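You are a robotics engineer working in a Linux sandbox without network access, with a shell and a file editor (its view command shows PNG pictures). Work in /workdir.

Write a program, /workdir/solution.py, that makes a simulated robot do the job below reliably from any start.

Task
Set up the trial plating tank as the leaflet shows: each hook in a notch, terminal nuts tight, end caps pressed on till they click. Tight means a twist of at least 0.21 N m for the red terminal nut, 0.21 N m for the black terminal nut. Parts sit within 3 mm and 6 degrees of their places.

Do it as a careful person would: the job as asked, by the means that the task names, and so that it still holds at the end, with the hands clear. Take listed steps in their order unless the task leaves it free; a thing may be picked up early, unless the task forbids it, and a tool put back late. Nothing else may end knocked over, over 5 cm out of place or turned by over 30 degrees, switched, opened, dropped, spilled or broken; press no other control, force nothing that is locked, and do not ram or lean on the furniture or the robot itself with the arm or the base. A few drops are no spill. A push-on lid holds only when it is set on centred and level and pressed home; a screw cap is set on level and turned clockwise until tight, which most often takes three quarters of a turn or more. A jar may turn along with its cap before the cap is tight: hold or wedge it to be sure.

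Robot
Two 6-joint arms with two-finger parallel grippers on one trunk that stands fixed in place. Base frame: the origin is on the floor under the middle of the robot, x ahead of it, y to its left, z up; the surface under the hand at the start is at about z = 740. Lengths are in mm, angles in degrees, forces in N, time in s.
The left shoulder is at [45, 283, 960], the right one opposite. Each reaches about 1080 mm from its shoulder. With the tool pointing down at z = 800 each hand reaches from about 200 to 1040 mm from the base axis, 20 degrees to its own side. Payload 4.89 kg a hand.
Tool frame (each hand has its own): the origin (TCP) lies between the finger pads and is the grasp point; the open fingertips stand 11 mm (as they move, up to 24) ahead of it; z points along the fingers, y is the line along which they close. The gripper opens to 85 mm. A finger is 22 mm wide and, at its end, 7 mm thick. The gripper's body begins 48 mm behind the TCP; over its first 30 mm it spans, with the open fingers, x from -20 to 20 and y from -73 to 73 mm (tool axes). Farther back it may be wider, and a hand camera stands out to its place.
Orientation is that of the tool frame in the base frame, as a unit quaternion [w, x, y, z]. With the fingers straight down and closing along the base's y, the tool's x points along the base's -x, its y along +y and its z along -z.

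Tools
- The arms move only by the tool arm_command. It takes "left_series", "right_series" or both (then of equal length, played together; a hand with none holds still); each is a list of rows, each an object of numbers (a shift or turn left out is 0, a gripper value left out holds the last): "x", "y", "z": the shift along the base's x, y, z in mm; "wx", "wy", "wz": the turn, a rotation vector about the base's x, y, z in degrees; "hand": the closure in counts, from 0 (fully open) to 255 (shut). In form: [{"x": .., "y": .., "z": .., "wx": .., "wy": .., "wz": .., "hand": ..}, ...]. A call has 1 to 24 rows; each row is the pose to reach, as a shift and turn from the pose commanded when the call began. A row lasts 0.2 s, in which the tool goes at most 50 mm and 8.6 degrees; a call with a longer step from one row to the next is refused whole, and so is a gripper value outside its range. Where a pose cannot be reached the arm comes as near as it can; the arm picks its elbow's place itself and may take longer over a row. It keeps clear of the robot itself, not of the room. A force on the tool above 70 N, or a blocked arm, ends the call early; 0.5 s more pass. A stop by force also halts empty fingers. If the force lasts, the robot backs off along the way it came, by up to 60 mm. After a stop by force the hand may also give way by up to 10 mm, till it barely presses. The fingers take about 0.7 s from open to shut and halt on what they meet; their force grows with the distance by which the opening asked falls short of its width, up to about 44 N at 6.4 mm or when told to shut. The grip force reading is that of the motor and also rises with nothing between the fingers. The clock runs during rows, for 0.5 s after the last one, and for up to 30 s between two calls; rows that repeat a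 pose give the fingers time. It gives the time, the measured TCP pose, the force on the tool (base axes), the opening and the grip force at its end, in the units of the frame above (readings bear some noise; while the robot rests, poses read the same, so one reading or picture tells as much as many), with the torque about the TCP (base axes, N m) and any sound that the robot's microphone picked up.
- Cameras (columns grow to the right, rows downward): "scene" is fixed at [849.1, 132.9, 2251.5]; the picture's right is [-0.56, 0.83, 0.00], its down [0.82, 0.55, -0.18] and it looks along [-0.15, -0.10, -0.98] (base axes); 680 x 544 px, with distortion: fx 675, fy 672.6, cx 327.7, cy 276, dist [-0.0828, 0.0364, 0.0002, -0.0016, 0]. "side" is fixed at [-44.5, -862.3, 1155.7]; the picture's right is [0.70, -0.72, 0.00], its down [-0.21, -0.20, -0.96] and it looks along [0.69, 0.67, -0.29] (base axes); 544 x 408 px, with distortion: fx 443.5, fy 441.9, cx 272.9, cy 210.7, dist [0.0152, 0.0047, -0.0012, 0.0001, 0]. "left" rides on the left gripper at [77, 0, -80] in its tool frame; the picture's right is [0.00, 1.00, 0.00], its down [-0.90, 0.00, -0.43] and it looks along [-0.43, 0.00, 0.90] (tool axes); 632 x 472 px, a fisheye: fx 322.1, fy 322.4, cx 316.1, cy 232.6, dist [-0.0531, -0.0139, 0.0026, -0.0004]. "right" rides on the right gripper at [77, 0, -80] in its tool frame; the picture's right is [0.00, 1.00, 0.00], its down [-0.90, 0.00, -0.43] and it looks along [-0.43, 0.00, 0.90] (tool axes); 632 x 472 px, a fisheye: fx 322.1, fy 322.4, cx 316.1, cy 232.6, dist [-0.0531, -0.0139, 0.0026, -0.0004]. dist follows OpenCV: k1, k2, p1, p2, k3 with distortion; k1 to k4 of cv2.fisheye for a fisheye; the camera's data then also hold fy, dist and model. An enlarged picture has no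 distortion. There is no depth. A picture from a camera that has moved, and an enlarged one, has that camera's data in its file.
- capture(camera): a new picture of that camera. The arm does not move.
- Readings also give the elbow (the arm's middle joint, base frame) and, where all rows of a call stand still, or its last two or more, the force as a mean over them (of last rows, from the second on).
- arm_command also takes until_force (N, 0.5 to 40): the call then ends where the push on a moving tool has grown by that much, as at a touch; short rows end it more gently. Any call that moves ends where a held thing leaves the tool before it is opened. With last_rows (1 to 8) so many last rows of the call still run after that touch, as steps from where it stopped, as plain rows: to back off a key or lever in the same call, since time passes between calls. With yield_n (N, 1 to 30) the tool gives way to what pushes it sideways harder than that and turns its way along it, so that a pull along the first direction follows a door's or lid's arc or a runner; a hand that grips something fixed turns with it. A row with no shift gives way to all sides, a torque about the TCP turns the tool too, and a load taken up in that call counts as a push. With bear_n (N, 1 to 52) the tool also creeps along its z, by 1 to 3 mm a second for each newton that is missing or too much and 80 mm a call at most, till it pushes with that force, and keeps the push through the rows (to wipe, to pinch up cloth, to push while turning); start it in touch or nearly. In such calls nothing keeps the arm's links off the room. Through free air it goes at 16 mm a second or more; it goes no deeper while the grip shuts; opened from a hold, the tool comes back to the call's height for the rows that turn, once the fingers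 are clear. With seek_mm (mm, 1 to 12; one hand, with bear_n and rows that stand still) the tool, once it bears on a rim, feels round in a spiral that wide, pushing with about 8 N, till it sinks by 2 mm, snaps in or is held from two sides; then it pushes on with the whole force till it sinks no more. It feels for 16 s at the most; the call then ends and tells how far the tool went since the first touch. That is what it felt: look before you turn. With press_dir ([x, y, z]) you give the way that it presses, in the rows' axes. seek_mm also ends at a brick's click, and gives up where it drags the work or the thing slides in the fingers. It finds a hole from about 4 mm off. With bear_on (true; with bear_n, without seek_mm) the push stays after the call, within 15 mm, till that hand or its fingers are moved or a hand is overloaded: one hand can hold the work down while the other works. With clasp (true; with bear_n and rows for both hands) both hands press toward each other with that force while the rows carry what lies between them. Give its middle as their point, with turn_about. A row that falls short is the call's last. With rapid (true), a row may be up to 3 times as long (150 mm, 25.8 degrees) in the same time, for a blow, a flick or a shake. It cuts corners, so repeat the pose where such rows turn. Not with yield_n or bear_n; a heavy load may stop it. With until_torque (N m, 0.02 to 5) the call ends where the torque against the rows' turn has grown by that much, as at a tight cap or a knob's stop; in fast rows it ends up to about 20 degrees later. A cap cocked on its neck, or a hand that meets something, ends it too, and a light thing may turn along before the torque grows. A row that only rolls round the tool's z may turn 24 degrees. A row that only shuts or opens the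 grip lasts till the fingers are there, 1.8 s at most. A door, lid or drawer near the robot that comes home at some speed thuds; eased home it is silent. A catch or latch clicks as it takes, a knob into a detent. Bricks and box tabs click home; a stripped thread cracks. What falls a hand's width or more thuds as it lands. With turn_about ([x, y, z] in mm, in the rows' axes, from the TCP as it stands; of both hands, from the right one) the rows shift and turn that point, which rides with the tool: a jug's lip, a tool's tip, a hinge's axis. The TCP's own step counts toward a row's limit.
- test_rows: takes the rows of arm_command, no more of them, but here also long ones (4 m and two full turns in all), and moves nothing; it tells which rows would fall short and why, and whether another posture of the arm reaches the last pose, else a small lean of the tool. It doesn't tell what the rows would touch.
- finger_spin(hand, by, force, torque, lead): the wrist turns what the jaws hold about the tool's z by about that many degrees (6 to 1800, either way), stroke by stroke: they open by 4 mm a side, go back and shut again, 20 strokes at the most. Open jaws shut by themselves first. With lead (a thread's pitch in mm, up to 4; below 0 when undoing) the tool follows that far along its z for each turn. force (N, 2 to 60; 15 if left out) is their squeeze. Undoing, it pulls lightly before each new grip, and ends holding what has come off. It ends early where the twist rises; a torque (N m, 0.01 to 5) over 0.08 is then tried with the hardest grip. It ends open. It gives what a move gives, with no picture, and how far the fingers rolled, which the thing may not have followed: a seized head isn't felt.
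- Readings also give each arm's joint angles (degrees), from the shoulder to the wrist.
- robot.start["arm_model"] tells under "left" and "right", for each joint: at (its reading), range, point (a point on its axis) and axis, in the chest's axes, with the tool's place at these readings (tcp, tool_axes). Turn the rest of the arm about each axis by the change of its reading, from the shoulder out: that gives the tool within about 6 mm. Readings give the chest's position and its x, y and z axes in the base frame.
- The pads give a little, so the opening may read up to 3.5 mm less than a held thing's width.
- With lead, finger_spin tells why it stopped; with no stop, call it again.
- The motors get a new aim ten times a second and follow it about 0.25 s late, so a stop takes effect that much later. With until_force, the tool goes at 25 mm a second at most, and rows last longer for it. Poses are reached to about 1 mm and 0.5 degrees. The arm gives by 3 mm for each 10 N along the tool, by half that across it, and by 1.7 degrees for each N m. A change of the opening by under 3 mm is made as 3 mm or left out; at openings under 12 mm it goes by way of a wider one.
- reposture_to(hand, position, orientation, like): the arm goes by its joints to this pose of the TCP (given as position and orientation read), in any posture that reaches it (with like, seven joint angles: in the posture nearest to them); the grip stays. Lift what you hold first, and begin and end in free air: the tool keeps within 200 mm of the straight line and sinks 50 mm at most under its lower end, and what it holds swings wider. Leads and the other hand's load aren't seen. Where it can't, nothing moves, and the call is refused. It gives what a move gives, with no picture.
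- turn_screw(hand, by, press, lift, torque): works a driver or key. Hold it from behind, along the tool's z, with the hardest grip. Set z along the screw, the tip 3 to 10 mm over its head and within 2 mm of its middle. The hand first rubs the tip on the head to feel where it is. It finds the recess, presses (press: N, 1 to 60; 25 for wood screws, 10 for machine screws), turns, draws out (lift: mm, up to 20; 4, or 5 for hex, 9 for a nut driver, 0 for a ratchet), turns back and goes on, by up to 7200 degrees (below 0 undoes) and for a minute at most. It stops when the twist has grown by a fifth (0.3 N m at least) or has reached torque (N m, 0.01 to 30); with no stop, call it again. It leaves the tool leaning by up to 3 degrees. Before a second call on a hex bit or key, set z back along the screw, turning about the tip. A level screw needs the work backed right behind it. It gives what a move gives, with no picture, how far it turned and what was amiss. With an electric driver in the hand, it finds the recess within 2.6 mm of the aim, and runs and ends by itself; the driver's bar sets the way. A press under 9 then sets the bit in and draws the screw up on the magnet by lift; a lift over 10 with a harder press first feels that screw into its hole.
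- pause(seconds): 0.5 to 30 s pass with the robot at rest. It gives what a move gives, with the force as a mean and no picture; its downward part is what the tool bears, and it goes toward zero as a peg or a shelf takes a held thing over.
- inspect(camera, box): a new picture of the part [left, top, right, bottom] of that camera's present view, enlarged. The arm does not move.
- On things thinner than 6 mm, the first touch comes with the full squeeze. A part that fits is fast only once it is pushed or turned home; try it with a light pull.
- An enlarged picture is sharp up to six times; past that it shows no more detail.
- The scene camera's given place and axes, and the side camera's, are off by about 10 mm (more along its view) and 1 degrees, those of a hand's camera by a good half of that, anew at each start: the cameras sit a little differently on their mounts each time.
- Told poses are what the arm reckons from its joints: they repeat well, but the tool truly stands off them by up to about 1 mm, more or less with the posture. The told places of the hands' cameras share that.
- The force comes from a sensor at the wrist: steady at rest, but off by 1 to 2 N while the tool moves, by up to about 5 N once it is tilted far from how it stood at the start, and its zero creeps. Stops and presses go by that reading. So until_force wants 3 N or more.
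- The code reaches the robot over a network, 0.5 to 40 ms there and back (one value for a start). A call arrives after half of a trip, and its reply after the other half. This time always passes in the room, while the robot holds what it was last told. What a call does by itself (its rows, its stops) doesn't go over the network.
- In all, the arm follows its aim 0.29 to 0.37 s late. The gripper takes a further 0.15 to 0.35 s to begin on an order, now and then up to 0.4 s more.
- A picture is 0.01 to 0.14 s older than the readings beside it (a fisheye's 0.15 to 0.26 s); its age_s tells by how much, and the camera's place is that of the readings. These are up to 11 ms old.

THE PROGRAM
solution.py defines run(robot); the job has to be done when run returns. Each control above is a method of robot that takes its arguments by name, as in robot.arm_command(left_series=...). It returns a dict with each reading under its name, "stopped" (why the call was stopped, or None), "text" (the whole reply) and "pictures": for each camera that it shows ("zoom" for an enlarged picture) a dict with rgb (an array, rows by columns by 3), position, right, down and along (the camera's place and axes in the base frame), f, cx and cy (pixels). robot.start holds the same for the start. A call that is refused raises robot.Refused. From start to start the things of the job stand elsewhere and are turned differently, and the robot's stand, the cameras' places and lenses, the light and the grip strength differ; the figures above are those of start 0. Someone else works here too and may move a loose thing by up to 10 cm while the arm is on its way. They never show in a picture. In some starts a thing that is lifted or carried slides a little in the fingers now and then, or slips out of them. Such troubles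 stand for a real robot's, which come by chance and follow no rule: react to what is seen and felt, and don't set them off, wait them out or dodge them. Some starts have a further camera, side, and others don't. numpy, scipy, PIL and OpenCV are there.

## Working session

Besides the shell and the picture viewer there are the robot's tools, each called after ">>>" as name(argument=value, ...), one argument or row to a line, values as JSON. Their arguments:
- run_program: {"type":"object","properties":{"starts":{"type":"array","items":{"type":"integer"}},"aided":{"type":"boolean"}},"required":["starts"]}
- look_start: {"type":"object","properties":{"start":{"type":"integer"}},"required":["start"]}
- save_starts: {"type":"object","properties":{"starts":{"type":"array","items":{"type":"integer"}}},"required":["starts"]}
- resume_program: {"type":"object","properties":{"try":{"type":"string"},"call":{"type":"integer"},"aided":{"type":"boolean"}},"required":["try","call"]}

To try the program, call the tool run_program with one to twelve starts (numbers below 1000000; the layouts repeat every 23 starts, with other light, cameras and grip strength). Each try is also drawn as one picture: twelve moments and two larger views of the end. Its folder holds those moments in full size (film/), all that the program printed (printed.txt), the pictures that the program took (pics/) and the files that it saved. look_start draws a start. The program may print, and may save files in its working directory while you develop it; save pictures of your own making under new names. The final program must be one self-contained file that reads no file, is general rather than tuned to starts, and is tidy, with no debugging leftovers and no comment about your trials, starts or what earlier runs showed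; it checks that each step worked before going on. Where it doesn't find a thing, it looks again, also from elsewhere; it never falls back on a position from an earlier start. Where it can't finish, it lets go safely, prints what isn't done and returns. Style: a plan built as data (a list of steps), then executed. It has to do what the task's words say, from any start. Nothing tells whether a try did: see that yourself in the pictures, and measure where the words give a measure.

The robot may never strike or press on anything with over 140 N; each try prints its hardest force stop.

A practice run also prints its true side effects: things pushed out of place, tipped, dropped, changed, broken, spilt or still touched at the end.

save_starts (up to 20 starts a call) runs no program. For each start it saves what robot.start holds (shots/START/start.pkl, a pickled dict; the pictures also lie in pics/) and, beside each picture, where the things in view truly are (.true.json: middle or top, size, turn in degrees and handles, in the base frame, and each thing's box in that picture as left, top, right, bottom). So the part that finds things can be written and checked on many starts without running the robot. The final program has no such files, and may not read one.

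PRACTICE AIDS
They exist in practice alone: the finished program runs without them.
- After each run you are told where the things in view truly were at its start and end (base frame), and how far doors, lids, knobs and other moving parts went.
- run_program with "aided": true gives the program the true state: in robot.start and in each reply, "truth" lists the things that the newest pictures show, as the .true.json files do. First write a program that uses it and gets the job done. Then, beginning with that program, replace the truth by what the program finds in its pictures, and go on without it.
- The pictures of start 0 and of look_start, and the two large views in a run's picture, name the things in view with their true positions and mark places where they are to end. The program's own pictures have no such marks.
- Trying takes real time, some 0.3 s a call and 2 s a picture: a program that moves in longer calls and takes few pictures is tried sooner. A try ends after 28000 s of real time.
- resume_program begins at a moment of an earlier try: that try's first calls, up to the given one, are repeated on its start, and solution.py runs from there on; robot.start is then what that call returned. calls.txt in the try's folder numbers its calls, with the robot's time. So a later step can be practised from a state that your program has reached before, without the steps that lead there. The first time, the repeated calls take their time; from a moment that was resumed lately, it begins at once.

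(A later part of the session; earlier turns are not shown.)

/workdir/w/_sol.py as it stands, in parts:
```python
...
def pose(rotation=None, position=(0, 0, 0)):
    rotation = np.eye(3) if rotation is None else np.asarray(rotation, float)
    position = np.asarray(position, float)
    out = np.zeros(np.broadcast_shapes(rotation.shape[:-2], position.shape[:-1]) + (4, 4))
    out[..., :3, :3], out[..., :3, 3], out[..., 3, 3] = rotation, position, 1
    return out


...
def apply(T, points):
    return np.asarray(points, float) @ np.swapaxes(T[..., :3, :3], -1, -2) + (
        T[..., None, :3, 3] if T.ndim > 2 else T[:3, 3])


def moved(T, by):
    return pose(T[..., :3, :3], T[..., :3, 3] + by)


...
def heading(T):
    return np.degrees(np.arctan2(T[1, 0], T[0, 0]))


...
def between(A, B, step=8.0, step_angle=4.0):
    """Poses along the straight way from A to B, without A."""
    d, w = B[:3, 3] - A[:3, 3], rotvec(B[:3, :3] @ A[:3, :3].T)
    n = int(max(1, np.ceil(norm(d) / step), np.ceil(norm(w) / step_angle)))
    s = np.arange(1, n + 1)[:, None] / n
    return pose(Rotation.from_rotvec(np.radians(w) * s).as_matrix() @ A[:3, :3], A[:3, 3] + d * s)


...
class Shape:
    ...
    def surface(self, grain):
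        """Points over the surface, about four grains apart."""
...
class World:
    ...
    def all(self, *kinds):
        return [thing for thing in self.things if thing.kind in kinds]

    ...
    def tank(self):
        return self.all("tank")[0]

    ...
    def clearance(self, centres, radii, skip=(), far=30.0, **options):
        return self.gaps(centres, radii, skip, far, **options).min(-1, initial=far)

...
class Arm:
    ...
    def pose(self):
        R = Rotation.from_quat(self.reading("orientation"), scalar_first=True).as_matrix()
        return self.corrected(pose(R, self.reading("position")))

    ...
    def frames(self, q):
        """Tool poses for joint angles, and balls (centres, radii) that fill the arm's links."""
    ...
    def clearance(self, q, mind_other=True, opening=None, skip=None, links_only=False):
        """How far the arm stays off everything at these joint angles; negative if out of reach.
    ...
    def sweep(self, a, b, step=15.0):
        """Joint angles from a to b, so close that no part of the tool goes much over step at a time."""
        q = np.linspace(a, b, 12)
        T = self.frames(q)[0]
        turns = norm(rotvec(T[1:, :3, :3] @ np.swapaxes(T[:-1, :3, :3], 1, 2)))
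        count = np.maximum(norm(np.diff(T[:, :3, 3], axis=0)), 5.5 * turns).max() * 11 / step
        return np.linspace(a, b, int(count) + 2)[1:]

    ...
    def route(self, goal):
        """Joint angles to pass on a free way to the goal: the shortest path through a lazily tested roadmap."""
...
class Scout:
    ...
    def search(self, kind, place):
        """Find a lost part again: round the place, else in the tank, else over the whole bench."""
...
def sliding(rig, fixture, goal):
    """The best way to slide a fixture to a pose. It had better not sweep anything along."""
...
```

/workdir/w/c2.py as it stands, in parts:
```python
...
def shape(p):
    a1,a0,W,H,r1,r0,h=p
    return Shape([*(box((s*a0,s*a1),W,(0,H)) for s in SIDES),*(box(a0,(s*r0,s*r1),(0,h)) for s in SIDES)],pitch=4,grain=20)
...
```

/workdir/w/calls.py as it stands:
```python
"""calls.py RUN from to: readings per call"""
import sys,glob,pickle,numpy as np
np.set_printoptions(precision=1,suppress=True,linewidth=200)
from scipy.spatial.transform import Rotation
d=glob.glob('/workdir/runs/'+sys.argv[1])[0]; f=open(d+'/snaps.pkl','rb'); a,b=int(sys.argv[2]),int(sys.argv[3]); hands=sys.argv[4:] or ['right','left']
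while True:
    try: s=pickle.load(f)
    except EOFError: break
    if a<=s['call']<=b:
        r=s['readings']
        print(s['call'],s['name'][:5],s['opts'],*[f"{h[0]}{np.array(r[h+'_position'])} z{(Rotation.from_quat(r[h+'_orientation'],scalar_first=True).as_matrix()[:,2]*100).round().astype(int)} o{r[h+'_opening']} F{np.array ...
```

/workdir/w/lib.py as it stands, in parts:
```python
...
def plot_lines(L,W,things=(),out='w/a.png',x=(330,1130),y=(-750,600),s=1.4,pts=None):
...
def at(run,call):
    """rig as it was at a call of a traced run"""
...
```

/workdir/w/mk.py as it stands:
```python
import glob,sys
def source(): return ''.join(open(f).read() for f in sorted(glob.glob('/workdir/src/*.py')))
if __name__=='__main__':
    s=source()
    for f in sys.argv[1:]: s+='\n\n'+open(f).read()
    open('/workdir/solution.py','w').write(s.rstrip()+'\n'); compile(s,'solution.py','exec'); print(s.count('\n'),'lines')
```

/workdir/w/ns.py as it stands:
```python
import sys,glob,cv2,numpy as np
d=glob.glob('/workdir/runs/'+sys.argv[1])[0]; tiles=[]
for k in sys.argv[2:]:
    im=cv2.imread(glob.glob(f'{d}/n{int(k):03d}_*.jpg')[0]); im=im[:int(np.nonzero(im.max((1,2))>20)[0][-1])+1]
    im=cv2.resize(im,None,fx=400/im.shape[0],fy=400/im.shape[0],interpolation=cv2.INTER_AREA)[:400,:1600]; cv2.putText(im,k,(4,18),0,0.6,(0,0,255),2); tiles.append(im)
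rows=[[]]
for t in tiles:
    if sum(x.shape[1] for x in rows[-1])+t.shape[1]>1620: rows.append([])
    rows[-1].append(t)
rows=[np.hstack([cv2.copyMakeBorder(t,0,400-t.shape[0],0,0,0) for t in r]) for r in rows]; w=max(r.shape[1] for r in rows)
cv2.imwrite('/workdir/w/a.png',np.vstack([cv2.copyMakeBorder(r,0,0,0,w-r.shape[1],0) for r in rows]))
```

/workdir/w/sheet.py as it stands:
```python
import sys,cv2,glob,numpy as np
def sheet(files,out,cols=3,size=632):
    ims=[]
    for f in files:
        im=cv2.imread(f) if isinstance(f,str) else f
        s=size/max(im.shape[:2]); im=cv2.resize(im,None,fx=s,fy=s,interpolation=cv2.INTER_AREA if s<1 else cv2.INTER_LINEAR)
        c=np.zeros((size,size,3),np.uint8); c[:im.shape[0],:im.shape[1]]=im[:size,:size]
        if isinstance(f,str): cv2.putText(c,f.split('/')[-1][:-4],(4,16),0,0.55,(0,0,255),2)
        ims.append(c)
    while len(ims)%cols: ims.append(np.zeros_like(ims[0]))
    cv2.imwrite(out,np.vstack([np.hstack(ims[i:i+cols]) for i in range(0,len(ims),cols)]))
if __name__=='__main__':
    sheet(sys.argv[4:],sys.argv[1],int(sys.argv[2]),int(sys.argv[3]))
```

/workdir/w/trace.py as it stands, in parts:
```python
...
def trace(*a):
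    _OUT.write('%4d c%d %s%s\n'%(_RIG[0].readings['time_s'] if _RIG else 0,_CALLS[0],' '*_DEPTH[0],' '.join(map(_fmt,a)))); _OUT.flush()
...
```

```bash
cd /workdir/w && python3 tr.py '028_start62' | cut -c1-3500; grep -h "^.*missing" ../runs/028*/trace.txt | cut -c1-150
```

```text
028_start62 (cf)(cf)(cf)(cf)(cf)(comb)(cf) #-2 SLIDErack(reloc)(cf) kr(cf) #-1 SLIDErack(reloc) #0 ks-0, #1 khs-0, #2 ks-1, #3 ks0, #4 khs0, #5 ks<g2 0.67 0.67 [0.3,-0.1,-2.5,0.9,-0.2,0.0] n27>0, #6 ks<c526 arm_command stopped in row 17 (right hand): the held thing left the tool; the commanded pose is now the measured one><HEARD thud><c526 the right arm did not get there (stopped in row 17 (right hand): the held thing left the tool; the commanded p><LOAD right 0.00 27.20 <red nut [540,-210,938] z[-0.01,-0.01,1.0] s0.00>>(SEARCH)(comb)[[<red nut [551,-424,754] z[0.6,0.23,0.76] s0.50>]](cf) ks8,T #7 SLIDErack(reloc)(cf) kr(cf) kr(cf) ks<c694 arm_command stopped in row 18 (left hand): the held thing left the tool; the commanded pose is now the measured one><HEARD thud><c694 the left arm did not get there (stopped in row 18 (left hand): the held thing left the tool; the commanded pos><LOAD left 0.00 27.20 <black nut [569,175,885] z[-0.01,-0.0,1.0] s0.00>>(SEARCH)(comb)(AGAIN)(SEARCH)(comb)[[<black nut [738,182,754] z[-0.32,-0.52,0.79] s0.44>]](cf) k<c1345 stopped in row 7 (right hand): the held thing left the tool; the commanded pose is now the measured one><c1345 the right arm was stopped in row 7 (right hand): the held thing left the tool; the commanded pose is now the m><LOAD right 0.00 27.20 <black nut [738,182,789] z[-0.31,-0.54,0.78] s0.00>>(SEARCH)(comb)[[<black nut [735,191,755] z[-0.63,-0.14,0.77] s0.47>]] kr(cf) ks<g2 0.33 0.33 [0.0,0.0,0.0,0.0,0.0,0.0] n49>r(cf) ks8,T #8 kr(cf) ks<c1506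 arm_command stopped in row 11 (left hand): the held thing left the tool; the commanded pose is now the measured one><HEARD thud><c1506 the left arm did not get there (stopped in row 11 (left hand): the held thing left the tool; the commanded pos><LOAD left 0.00 27.20 <red nut [547,-68,907] z[0.0,-0.01,1.0] s0.00>>(SEARCH)(comb)[[<red nut [547,-18,752] z[-0.02,-0.01,1.0] s0.53>]] kr(cf) ks<g2 0.36 0.36 [-0.1,-0.1,-0.6,0.1,0.1,-0.0] n64>7,T #9 ks4,* #10 ks4,* #11 k<sight F 0.01 n74>(cf(comb)[[<cap [595,-386,750] z[0.0,-0.0,1.0] s0.72>]] no) ks<c1702 arm_command stopped in row 15 (right hand): the held thing left the tool; the commanded pose is now the measured one><HEARD thud><c1702 the right arm did not get there (stopped in row 15 (right hand): the held thing left the tool; the commanded p><HEARD thud><LOAD right 0.00 18.00 <cap [627,198,925] z[-0.0,-0.1,0.99] s0.00>><HEARD thud>(SEARCH)(comb)(AGAIN)(SEARCH)(comb)(AGAIN)(SEARCH)(comb)(AGAIN)(SEARCH)(comb)(AGAIN) #-1 SLIDErack(re
 430 c295 missing {} [[1.15, 1.0, 0.93] [1.02, 1.0, 0.95]]
 302 c212 missing {} [[0.95, 1.0, 1.04] [0.98, 1.0, 0.99]]
 276 c203 missing {} [[1.08, 1.0, 0.93] [1.03, 1.0, 0.93]]
 343 c242 missing {'cradle': 1} [[0.97, 1.0, 1.03] [0.98, 1.0, 1.01]]
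 247 c176 missing {} [[1.04, 1.0, 0.92] [0.95, 1.0, 0.98]]
 299 c212 missing {} [[0.96, 1.0, 1.05] [0.99, 1.0, 1.01]]
 267 c194 missing {} [[0.95, 1.0, 1.07] [0.97, 1.0, 1.02]]
 256 c185 missing {} [[0.98, 1.0, 0.99] [0.97, 1.0, 1.02]]
 462 c338 missing {} [[1.03, 1.0, 0.96] [1.04, 1.0, 0.98]]
 290 c213 missing {} [[1.05, 1.0, 0.95] [1.0, 1.0, 0.98]]
 248 c175 missing {} [[0.98, 1.0, 0.97] [0.96, 1.0, 1.0]]
 304 c228 missing {'cradle': 1} [[0.97, 1.0, 1.0] [0.94, 1.0, 1.02]]
```

```bash
cd /workdir/w && cat tr.py; python3 tr.py '028_start72' 14 30 | cut -c1-3000; grep -n "slide\|STEP\|= relocate\|= find \[<tank" ../runs/028_start72/trace.txt | cut -c1-170 | sed -n 1,140p
```

```text
"""tr.py run [from-step [to-step]]: compact trace; only unusual values unless -v"""
import sys,re,glob
v='-v' in sys.argv; a=[x for x in sys.argv[1:] if x!='-v']
lo,hi=(int(a[1]) if len(a)>1 else -3),(int(a[2]) if len(a)>2 else int(a[1]) if len(a)>1 else 99)
for d in sorted(glob.glob('/workdir/runs/'+a[0])):
  out=[]; step=-1; last=None
  for line in open(d+'/trace.txt'):
    m=re.match(r'\s*(\d+) c(\d+) +(.*)',line)
    if not m: out.append('\n'+line.rstrip()[:150]); continue
    t,c,r=m.groups(); r=r.replace(', ',','); w=r.split()
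    if w[0]=='STEP': step=int(w[1])
    if not lo<=step<=hi: continue
    nums=lambda s:[float(x) for x in re.findall(r'-?\d+\.?\d*',s)]
    if w[0]=='STEP': s=f'\n#{step}@{t}' if v else f' #{step}'
    elif v: s=(f'\n c{c} ' if w[0] in '>!' else ' | ')+re.sub(r' (front|back|middle|black|cathode|heater in|thermometer in|air pipe in|panel at|whatever).*$','',r if w[0]!='>' else r[:2]+r[2:].split(' ',1)[0]+' '+r[r.index(' ',2)+1:] if ' ' in r[2:] else r) if w[0]=='>' and ' at[' not in r else (f'\n c{c} ' if w[0] in '>!' else ' | ')+re.sub(r'(at\[.*?\]( drop\d)?( narrow)?).*',r'\1',r)
    elif w[0]=='>':
        s={'pick':' k','hand_over':'h','put_down':'r','seat':'s','slide':' SLIDE','confirm':'(cf','comb':'(comb)','search':'(SEARCH)','relocate':'(reloc)','review':' review','look_again':'(AGAIN)'}[w[1]]
        if w[1]=='slide': s+=w[3]
    elif w[0]=='=': s=(')' if w[2]=='True' else ' no)') if w[1]=='confirm' else f'[{" ".join(w[2:])}]' if w[1]=='find' and step>=0 else ''
    elif w[0]=='!': s=f'<c{c} {" ".join(w[2:])[:110]}>'
    elif w[0] in('sight','unshifted'): s='' if w[1]=='True' and float(w[2])>0.42 else f'<{w[0][:5]} {w[1][0]} {w[2]} {w[-1]}>'
    elif w[0]=='gauge':
        n=nums(w[4]); s='' if w[1]=='2' and float(w[3])>0.45 and max(map(abs,n[:3]))<2 and max(map(abs,n[3:]))<3.5 else f'<g{" ".join(w[1:])}>'
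    elif w[0]=='align': s='' if float(w[1])>0.45 and w[2]!='None' and max(map(abs,nums(w[2])))<2.6 else f'<al {w[1]} {w[2]}>'
    elif w[0]=='shows_seated': n=nums(w[3]) if len(w)>4 else [9]; s='' if w[1]=='True' and float(w[2])>0.45 and max(map(abs,n[:3]))<1.8 else f'<ss {" ".join(w[1:])}>'
    elif w[0]=='lower': s=f'{float(w[1]):.0f},'
    elif w[0]=='spin': s=''
    elif w[0]=='touch': s='' if w[1] in('28','4') else f'<t{w[1]}:{float(w[2]):.0f}>'
    elif w[0]=='tighten': s='T'
    elif w[0]=='STOPPED': s='' if 'torque asked' in r else f'<c{c} {r[8:150]}>'
    elif w[0]=='HEARD': s='*' if w[1]=='snap' else f'<{r}>'
    elif w[0]=='END': s=f' END@{t}'
    elif w[0]=='missing': s='' if w[1]=='{}' else r
    else: s=f'<{r}>'
    if s!=last or len(s)<6: out.append(s)
    last=s
  txt=re.sub(r'( #\d+){4,}(?= #| END| review)',' ..',''.join(out))
  print(d.split('/')[-1],txt[:6000 if v else 2500])
028_start72  #14 SLIDErack(reloc)(cf(comb)[[<panel [574,-436,744] z[-0.87,-0.44,0.23] s0.72>]] no) k<c2040 stopped in row 12 (right hand): the held thing left the tool; the commanded pose is now the measured one><c2040 the right arm was stopped in row 12 (right hand): the held thing left the tool; the commanded pose is now the ><LOAD right 0.00 38.00 <panel [574,-437,802] z[-0.87,-0.44,0.23] s0.00>>(SEARCH)(comb)[[<panel [590,-401,751] z[-0.96,-0.29,0.01] s0.60>]] khs1, #15 khs<g2 0.63 0.64 [0.6,-0.5,-4.5,0.3,-3.8,0.2] n105>s0, #16 k<sight F 0.07 n109>(cf(comb)[[<anode [585,-232,745] z[-0.5,0.84,0.22] s0.68>]] no) k<HEARD thud><c2213 stopped in row 14 (right hand): the held thing left the tool; the commanded pose is now the measured one><c2213 the right arm was stopped in row 14 (right hand): the held thing left the tool; the commanded pose is now the ><LOAD right 0.00 38.00 <anode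 [584,-233,814] z[-0.5,0.84,0.21] s0.00>>(SEARCH)(comb)[[<anode [624,-236,744] z[0.33,0.92,0.22] s0.58>]] khs0, #17 k<sight F 0.06 n117>(cf(comb)[[<anode [736,-452,745] z[0.98,0.04,0.21] s0.63>]] no)(reloc) kh<g2 0.66 0.67 [-2.1,-0.5,0.5,0.4,-1.7,-0.6] n120>s-0, #18 k<sight F 0.15 n124>(cf(comb)[[<anode [743,-493,745] z[0.11,-0.97,0.21] s0.64>]] no)(reloc) khs<g2 0.58 0.58 [-0.4,0.3,-3.3,-0.2,1.4,-0.0] n128>s-0,
1: 142 c128 = find [<tank [583, 52, 810] z[0.0, -0.0, 1.0] s0.62>]
47: 462 c338 STEP -2 parts that lie too near the tank moved into the open while it is empty
48: 462 c338 STEP -1 whatever was slid aside back in its place
49: 462 c338 STEP 0 heater in its hole
65: 545 c380 STEP 1 thermometer in its hole
77: 648 c428 STEP 2 air pipe in its hole
88: 714 c464 STEP 3 front anode bar
98: 766 c492 STEP 4 cathode bar
105: 826 c526   = find [<tank [564, -75, 811] z[0.0, -0.0, 1.0] s0.60>]
154:1212 c747 STEP 5 back anode bar
164:1266 c776 STEP 6 front red nut
205:1720 c943 STEP 7 black nut
221:1957 c979 STEP 8 back red nut
265:2955 c1537 STEP 9 front end cap
285:3087 c1602 STEP 10 middle end cap
286:3087 c1602 > slide slide tank r c10.1 w47 tip[0, 81, 113] rel0 tilt0 at[572, -16, 740] narrow middle end cap
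322:3351 c1746 STEP 11 back end cap
323:3351 c1746 > slide slide tank r c10.1 w38 tip[-126, 1, 113] rel0 tilt0 at[511, -13, 740] narrow back end cap
338:3478 c1811 STEP 12 panel at -60 mm
359:3646 c1912 STEP 13 panel at 0 mm
375:3755 c1969 STEP 14 panel at 60 mm
376:3755 c1969 > slide slide rack r c9.1 w14 tip[0, -33, 103] rel0 tilt0 at[745, -313, 740] narrow panel at 60 mm
403:4009 c2107 STEP 15 front anode at -40 mm
420:4120 c2162 STEP 16 front anode at 40 mm
449:4328 c2282 STEP 17 back anode at -40 mm
471:4503 c2386 STEP 18 back anode at 40 mm
495:4695 c2497 STEP -1 whatever was slid aside back in its place
496:4695 c2497 > slide slide tank r c6.1 w38 tip[-126, 1, 113] rel0 tilt0 at[564, -75, 740] narrow whatever was slid aside back in its place
498:4747 c2524   = find [<tank [557, -55, 811] z[-0.0, -0.0, 1.0] s0.46>]
499:4747 c2524 > slide slide tank r c4.5 w47 tip[0, 81, 113] rel0 tilt0 at[564, -75, 740] narrow whatever was slid aside back in its place
501:4796 c2551   = find [<tank [565, -69, 811] z[-0.0, -0.0, 1.0] s0.49>]
502:4796 c2551 STEP -1 whatever was slid aside back in its place
```

```bash
cd /workdir/w && sed -n 88,112p ../runs/028_start72/trace.txt | cut -c1-190; ls ../runs/028_start72/film; python3 calls.py 028_start72 464 512 2>/dev/null | cut -c1-170 | head -60
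```

```text
 714 c464 STEP 3 front anode bar
 714 c464 > pick pick anode bar l c0.8 w13 tip[0, 0, -3] rel0 tilt4 at[575, 267, 749] front anode bar
 727 c469  sight True 0.74 [0.1, 0.1, 0.3] n16
 740 c477  unshifted True 0.65 14.00 n17
 740 c477 > seat seat anode bar l c0.0 w13 tip[0, 0, -3] rel0 tilt0 at[578, -22, 862] front anode bar
 752 c483  align 0.54 [-0.3, -0.0] [[0.2, 0.1]]
 752 c483  gauge 2 0.65 0.65 [0.3, -0.1, 0.6, -0.0, -0.1, -0.3] n18
 760 c487  lower 1.27 [0.1, 0.5, -2.4]
 766 c492  align 0.52 [-0.2, 0.1] [[0.5, -0.8]]
 766 c492  shows_seated True 0.67 [1.0, -0.7, 0.2, -0.1, 0.1, 179.9] n19
 766 c492 STEP 4 cathode bar
 766 c492 > pick pick cathode bar l c3.5 w13 tip[24, 0, 7] rel15 tilt15 at[721, 321, 740] cathode bar
 776 c497  sight True 0.71 [0.5, -0.1, 0.4] n20
 789 c505  unshifted True 0.65 14.00 n21
 789 c505 > seat seat cathode bar l c0.1 w13 tip[24, 0, 8] rel15 tilt15 at[581, 27, 862] cathode bar
 799 c510  align 0.05 None [[0.0, 0.0]]
 799 c510  > relocate <tank [583, 52, 810] z[0.0, -0.0, 1.0] s0.62>
 826 c526   = find [<tank [564, -75, 811] z[0.0, -0.0, 1.0] s0.60>]
 826 c526 > put_down rest cathode bar l c4.6 w13 tip[24, 0, 8] rel15 tilt15 at[425, 200, 741] cathode bar
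 836 c530  unshifted True 0.49 14.00 n22
 841 c532  touch 4 5.44
 846 c534  > confirm <cathode bar [424, 200, 748] z[-0.0, -0.0, 1.0] s0.60>
 857 c543  = confirm True
 857 c543 > pick pick anode bar r c5.5 w13 tip[-2, 0, 1] rel15 tilt15 at[553, -149, 863] cathode bar
 890 c548  sight True 0.69 [-0.2, 0.3, 0.5] n23
00_0s.png
01_70s.png
02_222s.png
03_429s.png
04_734s.png
05_1151s.png
06_1614s.png
07_2535s.png
08_3000s.png
09_3505s.png
10_4307s.png
11_4803s.png
465 arm_c {} r[ 399.5 -559.4 1131.4] z[   1    0 -100] o41.1 F[ 0.1  0.3 -0.3] q[-44 -21   0 108  88  90 -44] l[681.7 116.2 959.2] z[-24   9 -97] o34.3 F[0.5 0.4 0.3] q[1
466 arm_c {} r[ 400.2 -559.2 1131.5] z[   0    0 -100] o41.1 F[ 0.2  0.2 -0.6] q[-44 -20   0 108  88  90 -44] l[681.7 116.2 959.2] z[-24   9 -97] o27.3 F[0.1 0.5 0.3] q[1
467 arm_c {} r[ 400.3 -559.2 1131.5] z[   0    0 -100] o41.1 F[0.2 0.5 0. ] q[-44 -21   0 108  88  90 -44] l[568.4 267.7 840.4] z[   7   -1 -100] o27.3 F[-0.1  0.7  0.9] 
468 pause {'seconds': 0.5} r[ 400.1 -559.2 1131.5] z[   0    0 -100] o41.1 F[0.3 0.3 0.1] q[-44 -21   0 108  88  90 -44] l[568.3 267.6 840.6] z[   7   -1 -100] o27.3 F[0.
470 arm_c {} r[ 400.1 -559.2 1131.5] z[   0    0 -100] o41.1 F[ 0.   0.6 -0.1] q[-44 -21   0 108  88  90 -44] l[568.3 267.6 840.6] z[   7   -1 -100] o27.3 F[0.1 0.8 1.2] 
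471 arm_c {} r[ 400.1 -559.3 1131.5] z[   0    0 -100] o41.1 F[-0.2  0.4  0. ] q[-44 -21   0 108  88  90 -44] l[568.8 269.1 840.5] z[   7   -1 -100] o27.3 F[-0.1  0.1  0.
472 arm_c {} r[ 400.1 -559.2 1131.5] z[   0    0 -100] o41.1 F[0.  0.4 0.2] q[-44 -21   0 108  88  90 -44] l[568.1 267.5 841.6] z[   8   -1 -100] o27.3 F[-0.2  0.7  0.4] 
473 arm_c {'until_force': 8} r[ 400.2 -559.2 1131.5] z[   0    0 -100] o41.1 F[0.2 0.5 0.2] q[-44 -21   0 108  88  90 -44] l[573.7 266.7 770.3] z[   7   -1 -100] o27.3 F[
474 arm_c {} r[ 400.1 -559.2 1131.5] z[   0    0 -100] o41.1 F[0.1 0.4 0. ] q[-44 -21   0 108  88  90 -44] l[573.7 266.8 770.5] z[   7   -1 -100] o14.0 F[-0.1  0.5  0.9] 
475 arm_c {'until_force': 12} r[ 400.2 -559.2 1131.5] z[   0    0 -100] o41.1 F[ 0.   0.5 -0.1] q[-44 -21   0 108  88  90 -44] l[573.4 267.2 840.3] z[   7   -1 -100] o14.
476 pause {'seconds': 0.5} r[ 400.2 -559.2 1131.5] z[   0    0 -100] o41.1 F[0.3 0.5 0. ] q[-44 -21   0 108  88  90 -44] l[573.5 267.2 840.7] z[   7   -1 -100] o14.0 F[-0
478 arm_c {} r[ 400.1 -559.3 1131.6] z[   0    0 -100] o41.1 F[-0.1  0.4 -0.1] q[-44 -21   0 108  88  90 -44] l[ 427.2 -217.4 1027.7] z[ -8 -46 -89] o14.0 F[-1.5  0.5 -3.
479 arm_c {} r[ 400.3 -559.2 1131.5] z[   0    0 -100] o41.1 F[ 0.1  0.7 -0.1] q[-44 -21   0 108  88  90 -44] l[577.6 -22.4 927.4] z[   0    1 -100] o14.0 F[-0.4  0.2 -3.
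480 arm_c {} r[ 594.6 -184.8 1046. ] z[-11  67 -74] o41.1 F[ 1.6 -2.5  2. ] q[ -6  11   0  98  95  49 -65] l[577.6 -22.5 927.4] z[   0    1 -100] o14.0 F[-0.1  0.2 -3.6] 
481 pause {'seconds': 0.5} r[ 594.5 -185.2 1045.9] z[-11  67 -73] o41.1 F[ 1.5 -2.9  1.8] q[ -6  11   0  98  95  49 -65] l[577.7 -22.5 927.1] z[   0    1 -100] o14.0 F[-0
484 arm_c {} r[ 594.6 -185.1 1046. ] z[-11  67 -73] o41.1 F[ 1.5 -2.7  1.6] q[ -6  11   0  98  95  49 -65] l[577.8 -22.3 926.9] z[   0    0 -100] o14.0 F[-0.1  0.3 -3.6] 
485 arm_c {} r[ 594.6 -185.1 1045.9] z[-11  67 -73] o41.1 F[ 1.4 -2.9  1.9] q[ -6  11   0  98  95  49 -65] l[577.4 -23.9 927.3] z[   0    0 -100] o14.0 F[-0.1  0.9 -3.7] 
486 arm_c {} r[ 594.6 -185.1 1045.9] z[-11  67 -73] o41.1 F[ 1.5 -2.8  1.6] q[ -6  11   0  98  95  49 -65] l[577.7 -22.3 927.1] z[   0    0 -100] o14.0 F[ 0.   0.2 -3.7] 
487 arm_c {'until_force': 5} r[ 594.5 -185.1 1046. ] z[-11  67 -73] o41.1 F[ 1.4 -2.8  1.7] q[ -6  11   0  98  95  49 -65] l[578.  -23.7 884. ] z[   0    0 -100] o14.0 F[
488 arm_c {} r[ 594.5 -185.1 1046. ] z[-11  67 -73] o41.1 F[ 1.5 -3.   1.4] q[ -6  11   0  98  95  49 -65] l[578.1 -23.7 884. ] z[   0    0 -100] o23.1 F[-0.1  0.5  0.7] 
489 arm_c {'until_force': 12} r[ 594.5 -185.1 1046. ] z[-11  67 -73] o41.1 F[ 1.4 -2.9  1.5] q[ -6  11   0  98  95  49 -65] l[577.6 -23.3 954. ] z[   0    0 -100] o23.1 F
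490 pause {'seconds': 0.5} r[ 594.5 -185.1 1046. ] z[-11  67 -73] o41.1 F[ 1.5 -2.8  1.7] q[ -6  11   0  98  95  49 -65] l[577.7 -23.3 953.8] z[   0    0 -100] o23.1 F[-0
493 arm_c {} r[ 400.4 -559.4 1130.4] z[   0    0 -100] o41.1 F[ 0.3  0.2 -0.6] q[-44 -21   0 108  88  90 -44] l[577.7 -23.1 953.9] z[   0    0 -100] o23.1 F[-0.2  0.6  0.
494 arm_c {} r[ 400.4 -559.3 1130.6] z[   0    0 -100] o41.1 F[ 0.5  0.2 -0.5] q[-44 -21   0 108  88  90 -44] l[577.7 -23.1 953.9] z[   0    0 -100] o27.3 F[-0.2  0.9  0.
495 arm_c {} r[ 400.5 -559.2 1130.7] z[   0    0 -100] o41.1 F[ 0.3  0.8 -0.1] q[-44 -21   0 108  88  90 -44] l[769.1 321.3 837.4] z[-26  -1 -97] o27.3 F[0.4 0.7 0.9] q[-
496 pause {'seconds': 0.5} r[ 400.4 -559.3 1130.7] z[   0    0 -100] o41.1 F[0.4 0.4 0. ] q[-44 -21   0 108  88  90 -44] l[769.1 321.4 837.6] z[-26  -1 -97] o27.3 F[0.5 0
498 arm_c {} r[ 400.3 -559.3 1130.7] z[   0    0 -100] o41.1 F[ 0.3  0.6 -0.1] q[-44 -21   0 108  88  90 -44] l[770.7 321.  837.8] z[-27  -2 -96] o27.3 F[0.3 0.7 0.5] q[-
499 arm_c {} r[ 400.3 -559.3 1130.7] z[   0    0 -100] o41.1 F[ 0.4  0.7 -0.1] q[-44 -21   0 108  88  90 -44] l[770.7 321.  837.8] z[-27  -1 -96] o27.3 F[0.1 0.8 0.7] q[-
500 arm_c {} r[ 400.3 -559.4 1130.7] z[   0    0 -100] o41.1 F[0.5 0.5 0.1] q[-44 -21   0 108  88  90 -44] l[770.7 321.  837.7] z[-27  -1 -96] o27.3 F[0.1 0.6 0.4] q[-3 4
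501 arm_c {'until_force': 8} r[ 400.3 -559.3 1130.7] z[   0    0 -100] o41.1 F[ 0.3  0.7 -0.2] q[-44 -21   0 108  88  90 -44] l[751.8 320.1 771. ] z[-26  -1 -97] o27.3 F[
502 arm_c {} r[ 400.3 -559.3 1130.7] z[   0    0 -100] o41.1 F[ 0.2  0.7 -0.1] q[-44 -21   0 108  88  90 -44] l[751.8 320.  771.1] z[-26  -1 -97] o14.0 F[0.5 0.2 1.1] q[ 
503 arm_c {'until_force': 12} r[ 400.4 -559.3 1130.7] z[   0    0 -100] o41.1 F[0.4 0.9 0.1] q[-44 -21   0 108  88  90 -44] l[751.4 319.7 841. ] z[-26  -1 -96] o14.0 F[ 0
504 pause {'seconds': 0.5} r[ 400.4 -559.3 1130.6] z[   0    0 -100] o41.1 F[0.3 0.6 0.2] q[-44 -21   0 108  88  90 -44] l[751.4 319.7 840.8] z[-26  -1 -96] o14.0 F[ 0.2 
506 arm_c {} r[ 400.4 -559.1 1130.8] z[   0    0 -100] o41.1 F[ 0.   0.6 -0.6] q[-44 -21   0 108  88  90 -44] l[612.3  28.4 936.9] z[-25   4 -97] o14.0 F[ 1.6 11.3 -4.7] 
507 arm_c {} r[ 648.9 -113.3 1052.4] z[-29  57 -77] o41.1 F[ 0.5 -2.6  0.7] q[  3  26   0  75  82  54 -96] l[612.3  28.2 937.1] z[-25   4 -97] o14.0 F[ 2.3 11.7 -3.8] q[2
508 pause {'seconds': 0.5} r[ 648.9 -113.3 1052.5] z[-29  57 -77] o41.1 F[ 0.7 -2.7  0.4] q[  3  26   0  75  82  54 -96] l[612.3  28.2 937.1] z[-25   4 -97] o14.0 F[ 2.6 
511 arm_c {} r[ 412.3 -111.6 1051. ] z[ 42  52 -74] o41.1 F[3.  0.1 2.7] q[ 10 -21   0 139 152  64  11] l[612.3  28.2 937.1] z[-25   4 -97] o14.0 F[ 2.2 11.8 -3.8] q[23 3
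512 pause {'seconds': 0.5} r[ 412.4 -111.4 1051. ] z[ 42  52 -74] o41.1 F[3.  0.1 2.8] q[ 10 -21   0 139 152  64  11] l[612.3  28.2 937.2] z[-25   4 -97] o14.0 F[ 2.2 11.
```

View /workdir/runs/028_start72/film.png

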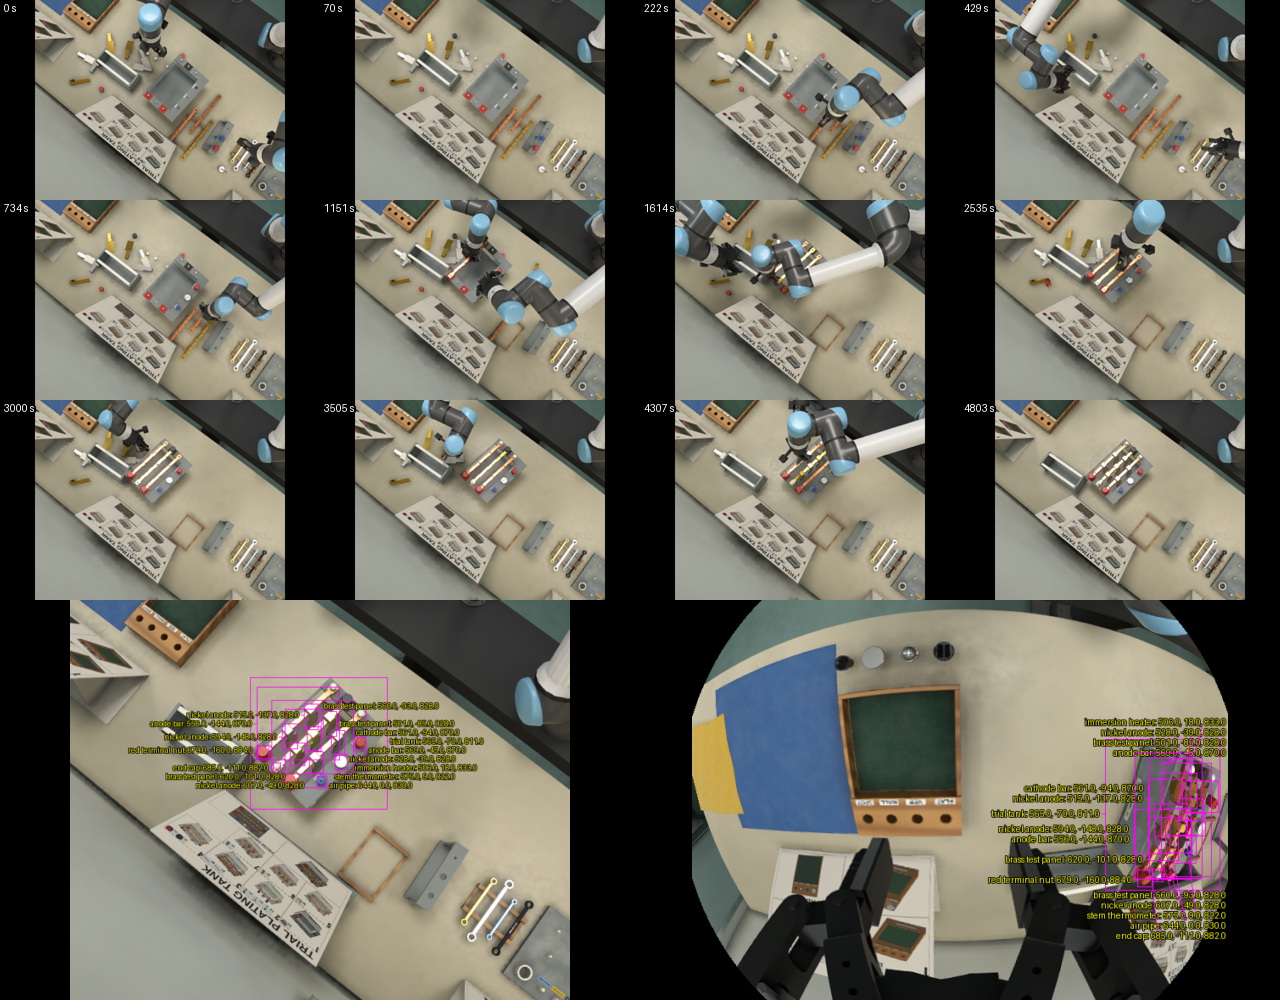

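```bash
cd /workdir/w && export OMP_NUM_THREADS=1 OPENBLAS_NUM_THREADS=1 && python3 sh.py 028_start72 504 6 500; cat sh.py
```

```text
import json,sys,glob,os
sys.path.insert(0,'/workdir/w')
from sheet import sheet
r=glob.glob('/workdir/runs/'+sys.argv[1])[0]; c0=int(sys.argv[2]); n=int(sys.argv[3]) if len(sys.argv)>3 else 6
meta=json.load(open(f'{r}/log.json'))['views']
fs=sorted(glob.glob(f'{r}/pics/*zoom.png'),key=lambda f:int(os.path.basename(f).split('_')[0]))
sheet([f for f,m in zip(fs,meta) if m['call']>c0][:n],'/workdir/w/a.png',3,int(sys.argv[4]) if len(sys.argv)>4 else 360)
```

View /workdir/w/a.png

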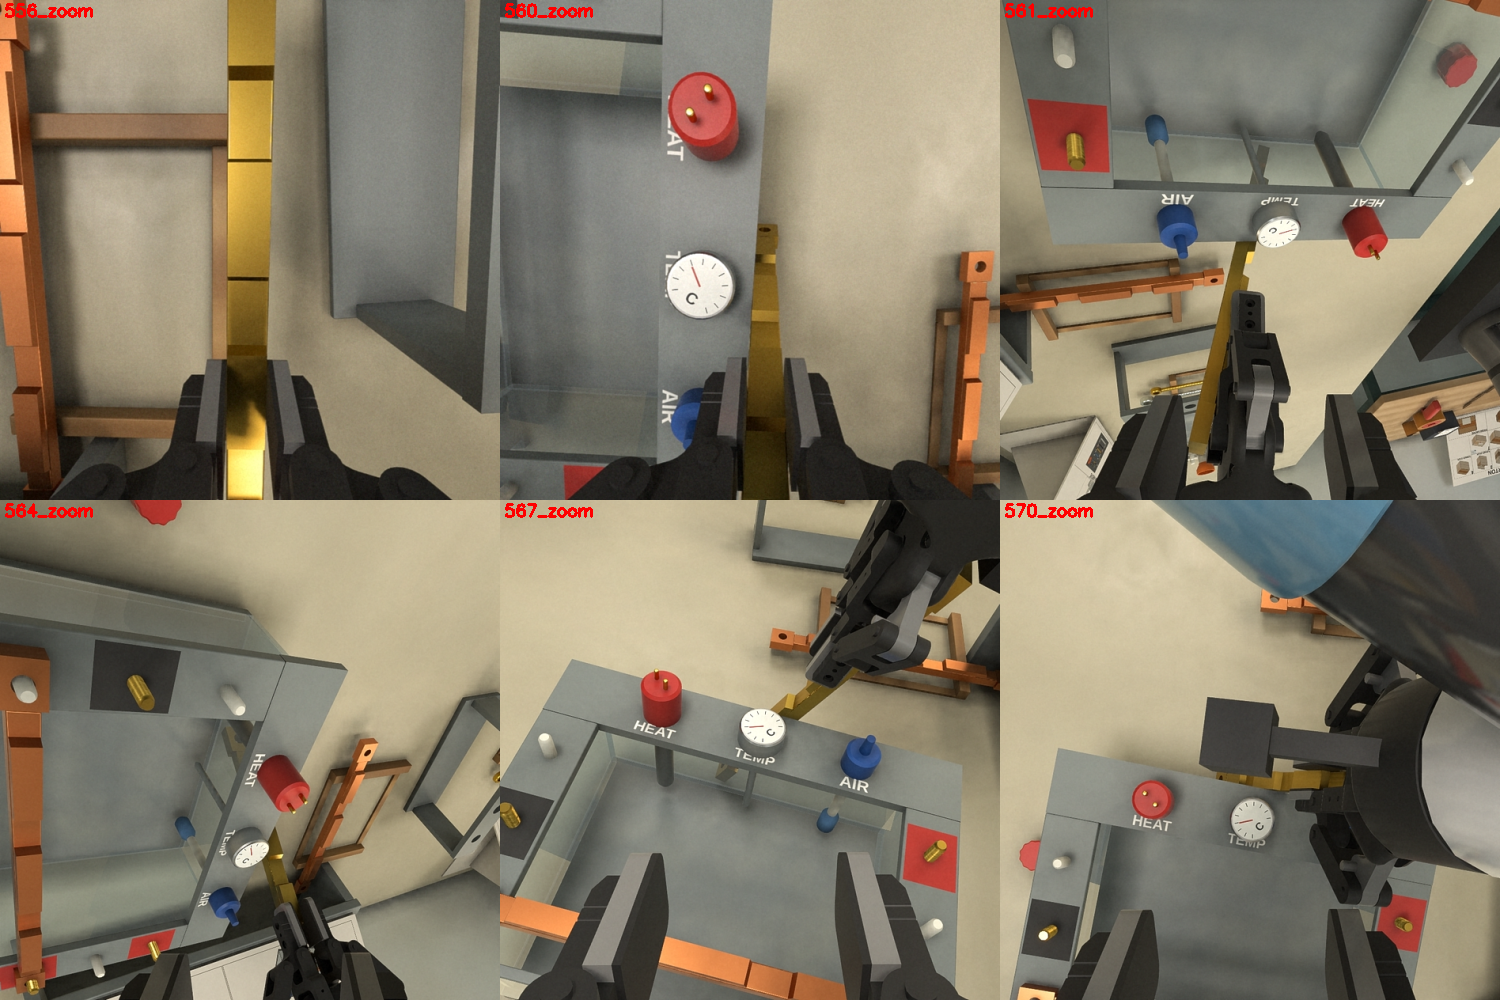

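```bash
cd /workdir/w && export OMP_NUM_THREADS=1 OPENBLAS_NUM_THREADS=1 && grep -n "^ *50[5-7]\b\|^506\|^505" ../runs/028_start72/calls.txt | cut -c1-600; head -c 600 ../runs/028_start72/calls.txt
```

```text
505:505 789.0 s inspect
506:506 793.8 s arm_command
507:507 798.4 s arm_command
1 2.3 s arm_command
2 3.6 s arm_command
3 4.6 s pause
4 4.6 s inspect
5 6.1 s arm_command
6 7.2 s pause
7 7.2 s inspect
8 9.1 s arm_command
9 10.1 s pause
10 10.1 s inspect
11 12.0 s arm_command
12 13.0 s pause
13 13.0 s inspect
14 14.7 s arm_command
15 15.7 s pause
16 15.7 s inspect
17 17.2 s arm_command
18 18.2 s pause
19 18.2 s inspect
20 20.1 s arm_command
21 21.1 s pause
22 21.1 s inspect
23 23.0 s arm_command
24 24.0 s pause
25 24.0 s inspect
26 26.5 s arm_command
27 27.5 s pause
28 27.5 s inspect
29 29.0 s arm_command
30 30.0 s pause
31 30.0 s inspect
32 32.5 s arm_command
33 33.5 s pau
```

```bash
cd /workdir/w && export OMP_NUM_THREADS=1 OPENBLAS_NUM_THREADS=1 && python3 ns.py 028_start72 21 22; python3 calls.py 028_start72 524 535 l | cut -c1-200; cat > q9.py <<'EOF'
from lib import *
rig=at('028_start72',505); a=rig.arms[1]; W=rig.world
g=at('028_start72',506).arms[1].pose
p=a.route(g); print(len(p))
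for q in np.vstack([a.sweep(x,y,32) for x,y in zip(p,p[1:])]):
    T=a.frames(q)[0]@a.grip; print(apply(T,[[-137,0,0],[137,0,0]]).round(),a.clearance(q[None]).round()) if 0 else print(apply(T,[[-137,0,0],[137,0,0]]).round().ravel(),a.clearance(q[None]).round())
EOF
python3 q9.py
```

```text
3
[575. 324. 839. 849. 317. 835.] [30.]
[565. 324. 865. 839. 317. 862.] [30.]
[554. 324. 891. 828. 317. 888.] [30.]
[542. 324. 917. 816. 317. 913.] [30.]
[529. 324. 941. 803. 317. 938.] [30.]
[515. 324. 965. 789. 317. 962.] [30.]
[500. 324. 989. 774. 317. 985.] [30.]
[ 484.  323. 1011.  758.  317. 1008.] [30.]
[ 487.  299. 1002.  761.  291. 1000.] [30.]
[489. 274. 993. 763. 265. 991.] [30.]
[489. 249. 984. 763. 238. 982.] [30.]
[489. 224. 974. 762. 211. 973.] [30.]
[487. 198. 965. 760. 184. 964.] [30.]
[483. 172. 955. 757. 156. 954.] [30.]
[479. 146. 945. 752. 129. 945.] [30.]
[472. 120. 935. 746. 102. 935.] [30.]
[465.  95. 925. 738.  74. 926.] [30.]
[456.  69. 915. 729.  47. 916.] [30.]
[446.  44. 905. 719.  20. 906.] [22.]Traceback (most recent call last):
  File "/workdir/w/calls.py", line 11, in <module>
    print(s['call'],s['name'][:5],s['opts'],*[f"{h[0]}{np.array(r[h+'_position'])} z{(Rotation.from_quat(r[h+'_orientation'],scalar_first=True).as_matrix()[:,2]*100).round().astype(int)} o{r[h+'_opening']} F{np.array(r[h+'_ft_force'])} q{np.array(r[h+'_joint angles']).round().astype(int)}" for h in hands],(r['stopped'] or '')[:60],r.get('heard') or '')
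                                                                ~^^^^^^^^^^^^^^^
KeyError: 'l_position'
```

View /workdir/w/a.png

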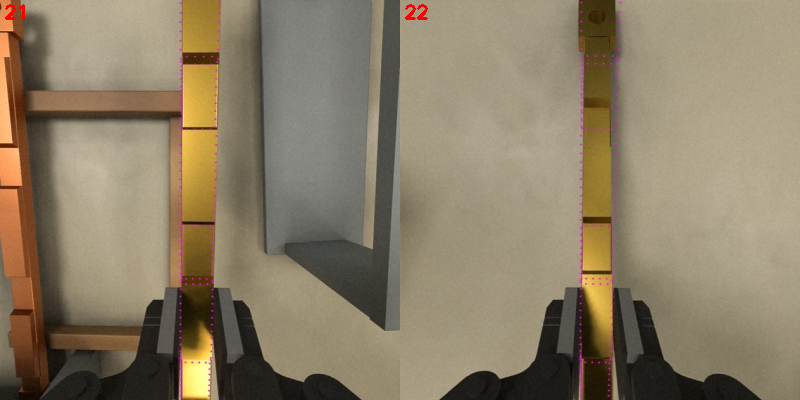

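```bash
cd /workdir/w && python3 calls.py 028_start72 520 535 left | cut -c1-200
```

```text
520 arm_c {} l[612.2  28.1 937.2] z[-25   4 -97] o14.0 F[ 2.3 11.7 -3.4] q[23 36  0 71 92 87 18]  
521 pause {'seconds': 0.5} l[612.2  28.1 937.2] z[-25   4 -97] o14.0 F[ 2.  11.6 -3.6] q[23 36  0 71 92 87 18]  
523 arm_c {} l[612.2  28.1 937.3] z[-25   4 -97] o14.0 F[ 1.8 11.3 -3.4] q[23 36  0 71 92 87 18]  
524 arm_c {} l[612.2  28.1 937.3] z[-25   4 -97] o14.0 F[ 1.9 11.5 -3.6] q[23 36  0 71 92 87 18]  
525 pause {'seconds': 0.5} l[612.2  28.1 937.3] z[-25   4 -97] o14.0 F[ 1.9 11.6 -3.3] q[23 36  0 71 92 87 18]  
527 arm_c {} l[612.2  28.  937.3] z[-25   4 -97] o14.0 F[ 1.7 11.7 -2.9] q[23 36  0 71 92 87 18]  
528 arm_c {} l[452.9 207.  832.7] z[-23 -11 -97] o14.0 F[ 0.1  0.3 -2.6] q[  7  14   0 123 124  82  26]  
529 pause {'seconds': 0.5} l[452.9 207.  832.7] z[-23 -11 -97] o14.0 F[-0.1  0.6 -3.2] q[  7  14   0 123 124  82  26]  
531 arm_c {'until_force': 5} l[453.7 210.8 782. ] z[-23  -9 -97] o14.0 F[ 0.4  0.7 -2. ] q[  7  20   0 125 133  83  26]  
532 arm_c {'until_force': 4} l[452.9 210.3 771.6] z[-23  -9 -97] o14.0 F[ 0.   0.8 -2.2] q[  7  21   0 125 134  84  27] stopped in row 10 (left hand): the force on the tool changed 
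533 arm_c {} l[452.9 210.3 771.7] z[-23  -9 -97] o27.6 F[-0.1  0.8  0.7] q[  7  21   0 125 134  84  27]  
534 arm_c {'until_force': 12} l[469.4 216.9 838.9] z[-23  -9 -97] o27.6 F[-0.3  0.7  0.2] q[  6  14   0 120 122  84  26]  
535 arm_c {} l[491.1 241.9 961.1] z[-36 -23 -91] o27.6 F[-0.3  1.   0.1] q[ -1   9   0 106  93  77  46]  
```

```bash
cd /workdir/w && cat > q11.py <<'EOF'
import glob,re,collections
R=collections.defaultdict(list)
for f in sorted(glob.glob('/workdir/runs/02[2-8]*/trace.txt')):
    cur=None
    for l in open(f):
        m=re.search(r'> pick pick (anode|cathode) bar \w c\S+ w(\d+) tip\[(.*?)\] rel(\d+) tilt(\d+)',l)
        if m: tip=[int(x) for x in m.group(3).split(',')]; cur=[f.split('/')[-2],0,0]; key=(int(round(abs(tip[0])/12.))*12,int(round(tip[2]/4.))*4,int(m.group(2))); continue
        if '> pick' in l or '> hand_over' in l and cur and cur[2]: cur=None
        if cur is None: continue
        m=re.search(r'gauge 2 \S+ (\S+) \[(.*?)\]',l)
        if m:
            v=[float(x) for x in m.group(2).split(',')]
            if not cur[2]: R[key].append(cur)
            cur[2]=1; cur[1]=max(cur[1],abs(v[4]),abs(v[5]),abs(v[3]))
        if 'align' in l and 'None' in l or 'left the tool' in l and 'STOPPED' in l:
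            if not cur[2]: R[key].append(cur)
            cur[2]=1; cur[1]=99 if 'align' in l else -1; cur=None
for k in sorted(R):
    v=R[k]; print(k,len(v),[(c[0][1:3]+'_'+c[0].split('start')[1],c[1]) for c in v if abs(c[1])>3 or c[1]<0])
EOF
python3 q11.py
```

```text
(0, -4, 13) 78 [('27_65', -1), ('28_59', 15.9)]
(0, 0, 13) 19 [('22_38', -1)]
(0, 4, 13) 7 []
(0, 4, 15) 1 [('24_49', 3.1)]
(0, 4, 18) 2 [('22_29', 4.3), ('24_52', 5.2)]
(0, 8, 13) 1 []
(0, 8, 15) 1 []
(12, -4, 13) 2 []
(12, 0, 13) 5 []
(12, 4, 13) 3 []
(12, 8, 13) 3 []
(24, -4, 13) 3 []
(24, 0, 13) 2 []
(24, 4, 13) 1 []
(24, 8, 13) 5 [('24_49', -1), ('27_59', 17.6), ('27_60', 11.3), ('28_72', 99)]
(24, 8, 18) 1 []
(36, -4, 13) 2 []
(36, 0, 13) 1 []
(36, 4, 13) 9 [('22_36', 7.2), ('22_37', -1), ('24_48', -1), ('24_50', 46.2)]
(36, 8, 13) 3 [('22_45', 3.6), ('24_48', 56.7)]
(36, 8, 15) 1 []
(36, 12, 13) 1 []
(60, 4, 13) 1 []
(60, 8, 13) 3 [('22_38', 19.9), ('24_53', 28.8), ('27_61', 19.1)]
(72, 4, 15) 1 [('24_50', 4.3)]
```

```bash
cd /workdir/w && export OMP_NUM_THREADS=1 OPENBLAS_NUM_THREADS=1 && cat > q9.py <<'EOF'
from lib import *
ims=[]
for c in (1968,2496,2551):
    rig=at('028_start72',c); W=rig.world; r=W.all('rack')[0]
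    print(c,r.pose[:2,3],heading(r.pose),None if r.home is None else (r.home[:2,3],heading(r.home)),W.tank.pose[:2,3])
    if r.home is not None:
        skin=apply(between(r.pose,r.home,10),r.shape.surface(4)); print(W.clearance(skin,0,[r],9,bench=False,clutter=False).round(1),sliding(rig,r,r.home).cost)
        for f in (0.5,0.6,0.7,0.8,0.9): print(f,sliding(rig,r,moved(r.pose,f*(r.home-r.pose)[:3,3])).cost)
    ims.append(plot_lines([],[],W.things,None,x=(380,1000),y=(-520,120),s=0.8))
cv2.imwrite('a.png',np.hstack(ims))
EOF
python3 q9.py
```

```text
1968 [ 685.37 -316.24] 92.89591335520439 (array([ 683.14, -256.88]), np.float64(90.00854852538723)) [517.19 -14.79]
[-1.6 -1.7 -1.8 -1.9 -0.6 -0.1] inf
0.5 3.2976690554027432
0.6 3.3570740624354287
0.7 3.416479069468114
0.8 3.4758840765007992
0.9 3.5352890835334847
2496 [ 745.93 -310.77] 92.86616765719586 (array([ 683.14, -256.88]), np.float64(90.00854852538723)) [517.19 -14.79]
[ 9.   9.   9.   9.   9.   9.   9.   4.7 -0.1] inf
0.5 4.7872395734262225
0.6 4.869987784311244
0.7 4.952735995196269
0.8 5.035484206081293
0.9 5.1182324169663165
2551 [ 745.93 -310.77] 92.86616765719586 (array([ 683.14, -256.88]), np.float64(90.00854852538723)) [564.17 -68.21]
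[ 9.   4.5 -0.9 -4.  -4.1 -4.1 -4.2 -4.2 -4.3] inf
0.5 inf
0.6 inf
0.7 inf
0.8 inf
0.9 inf
```

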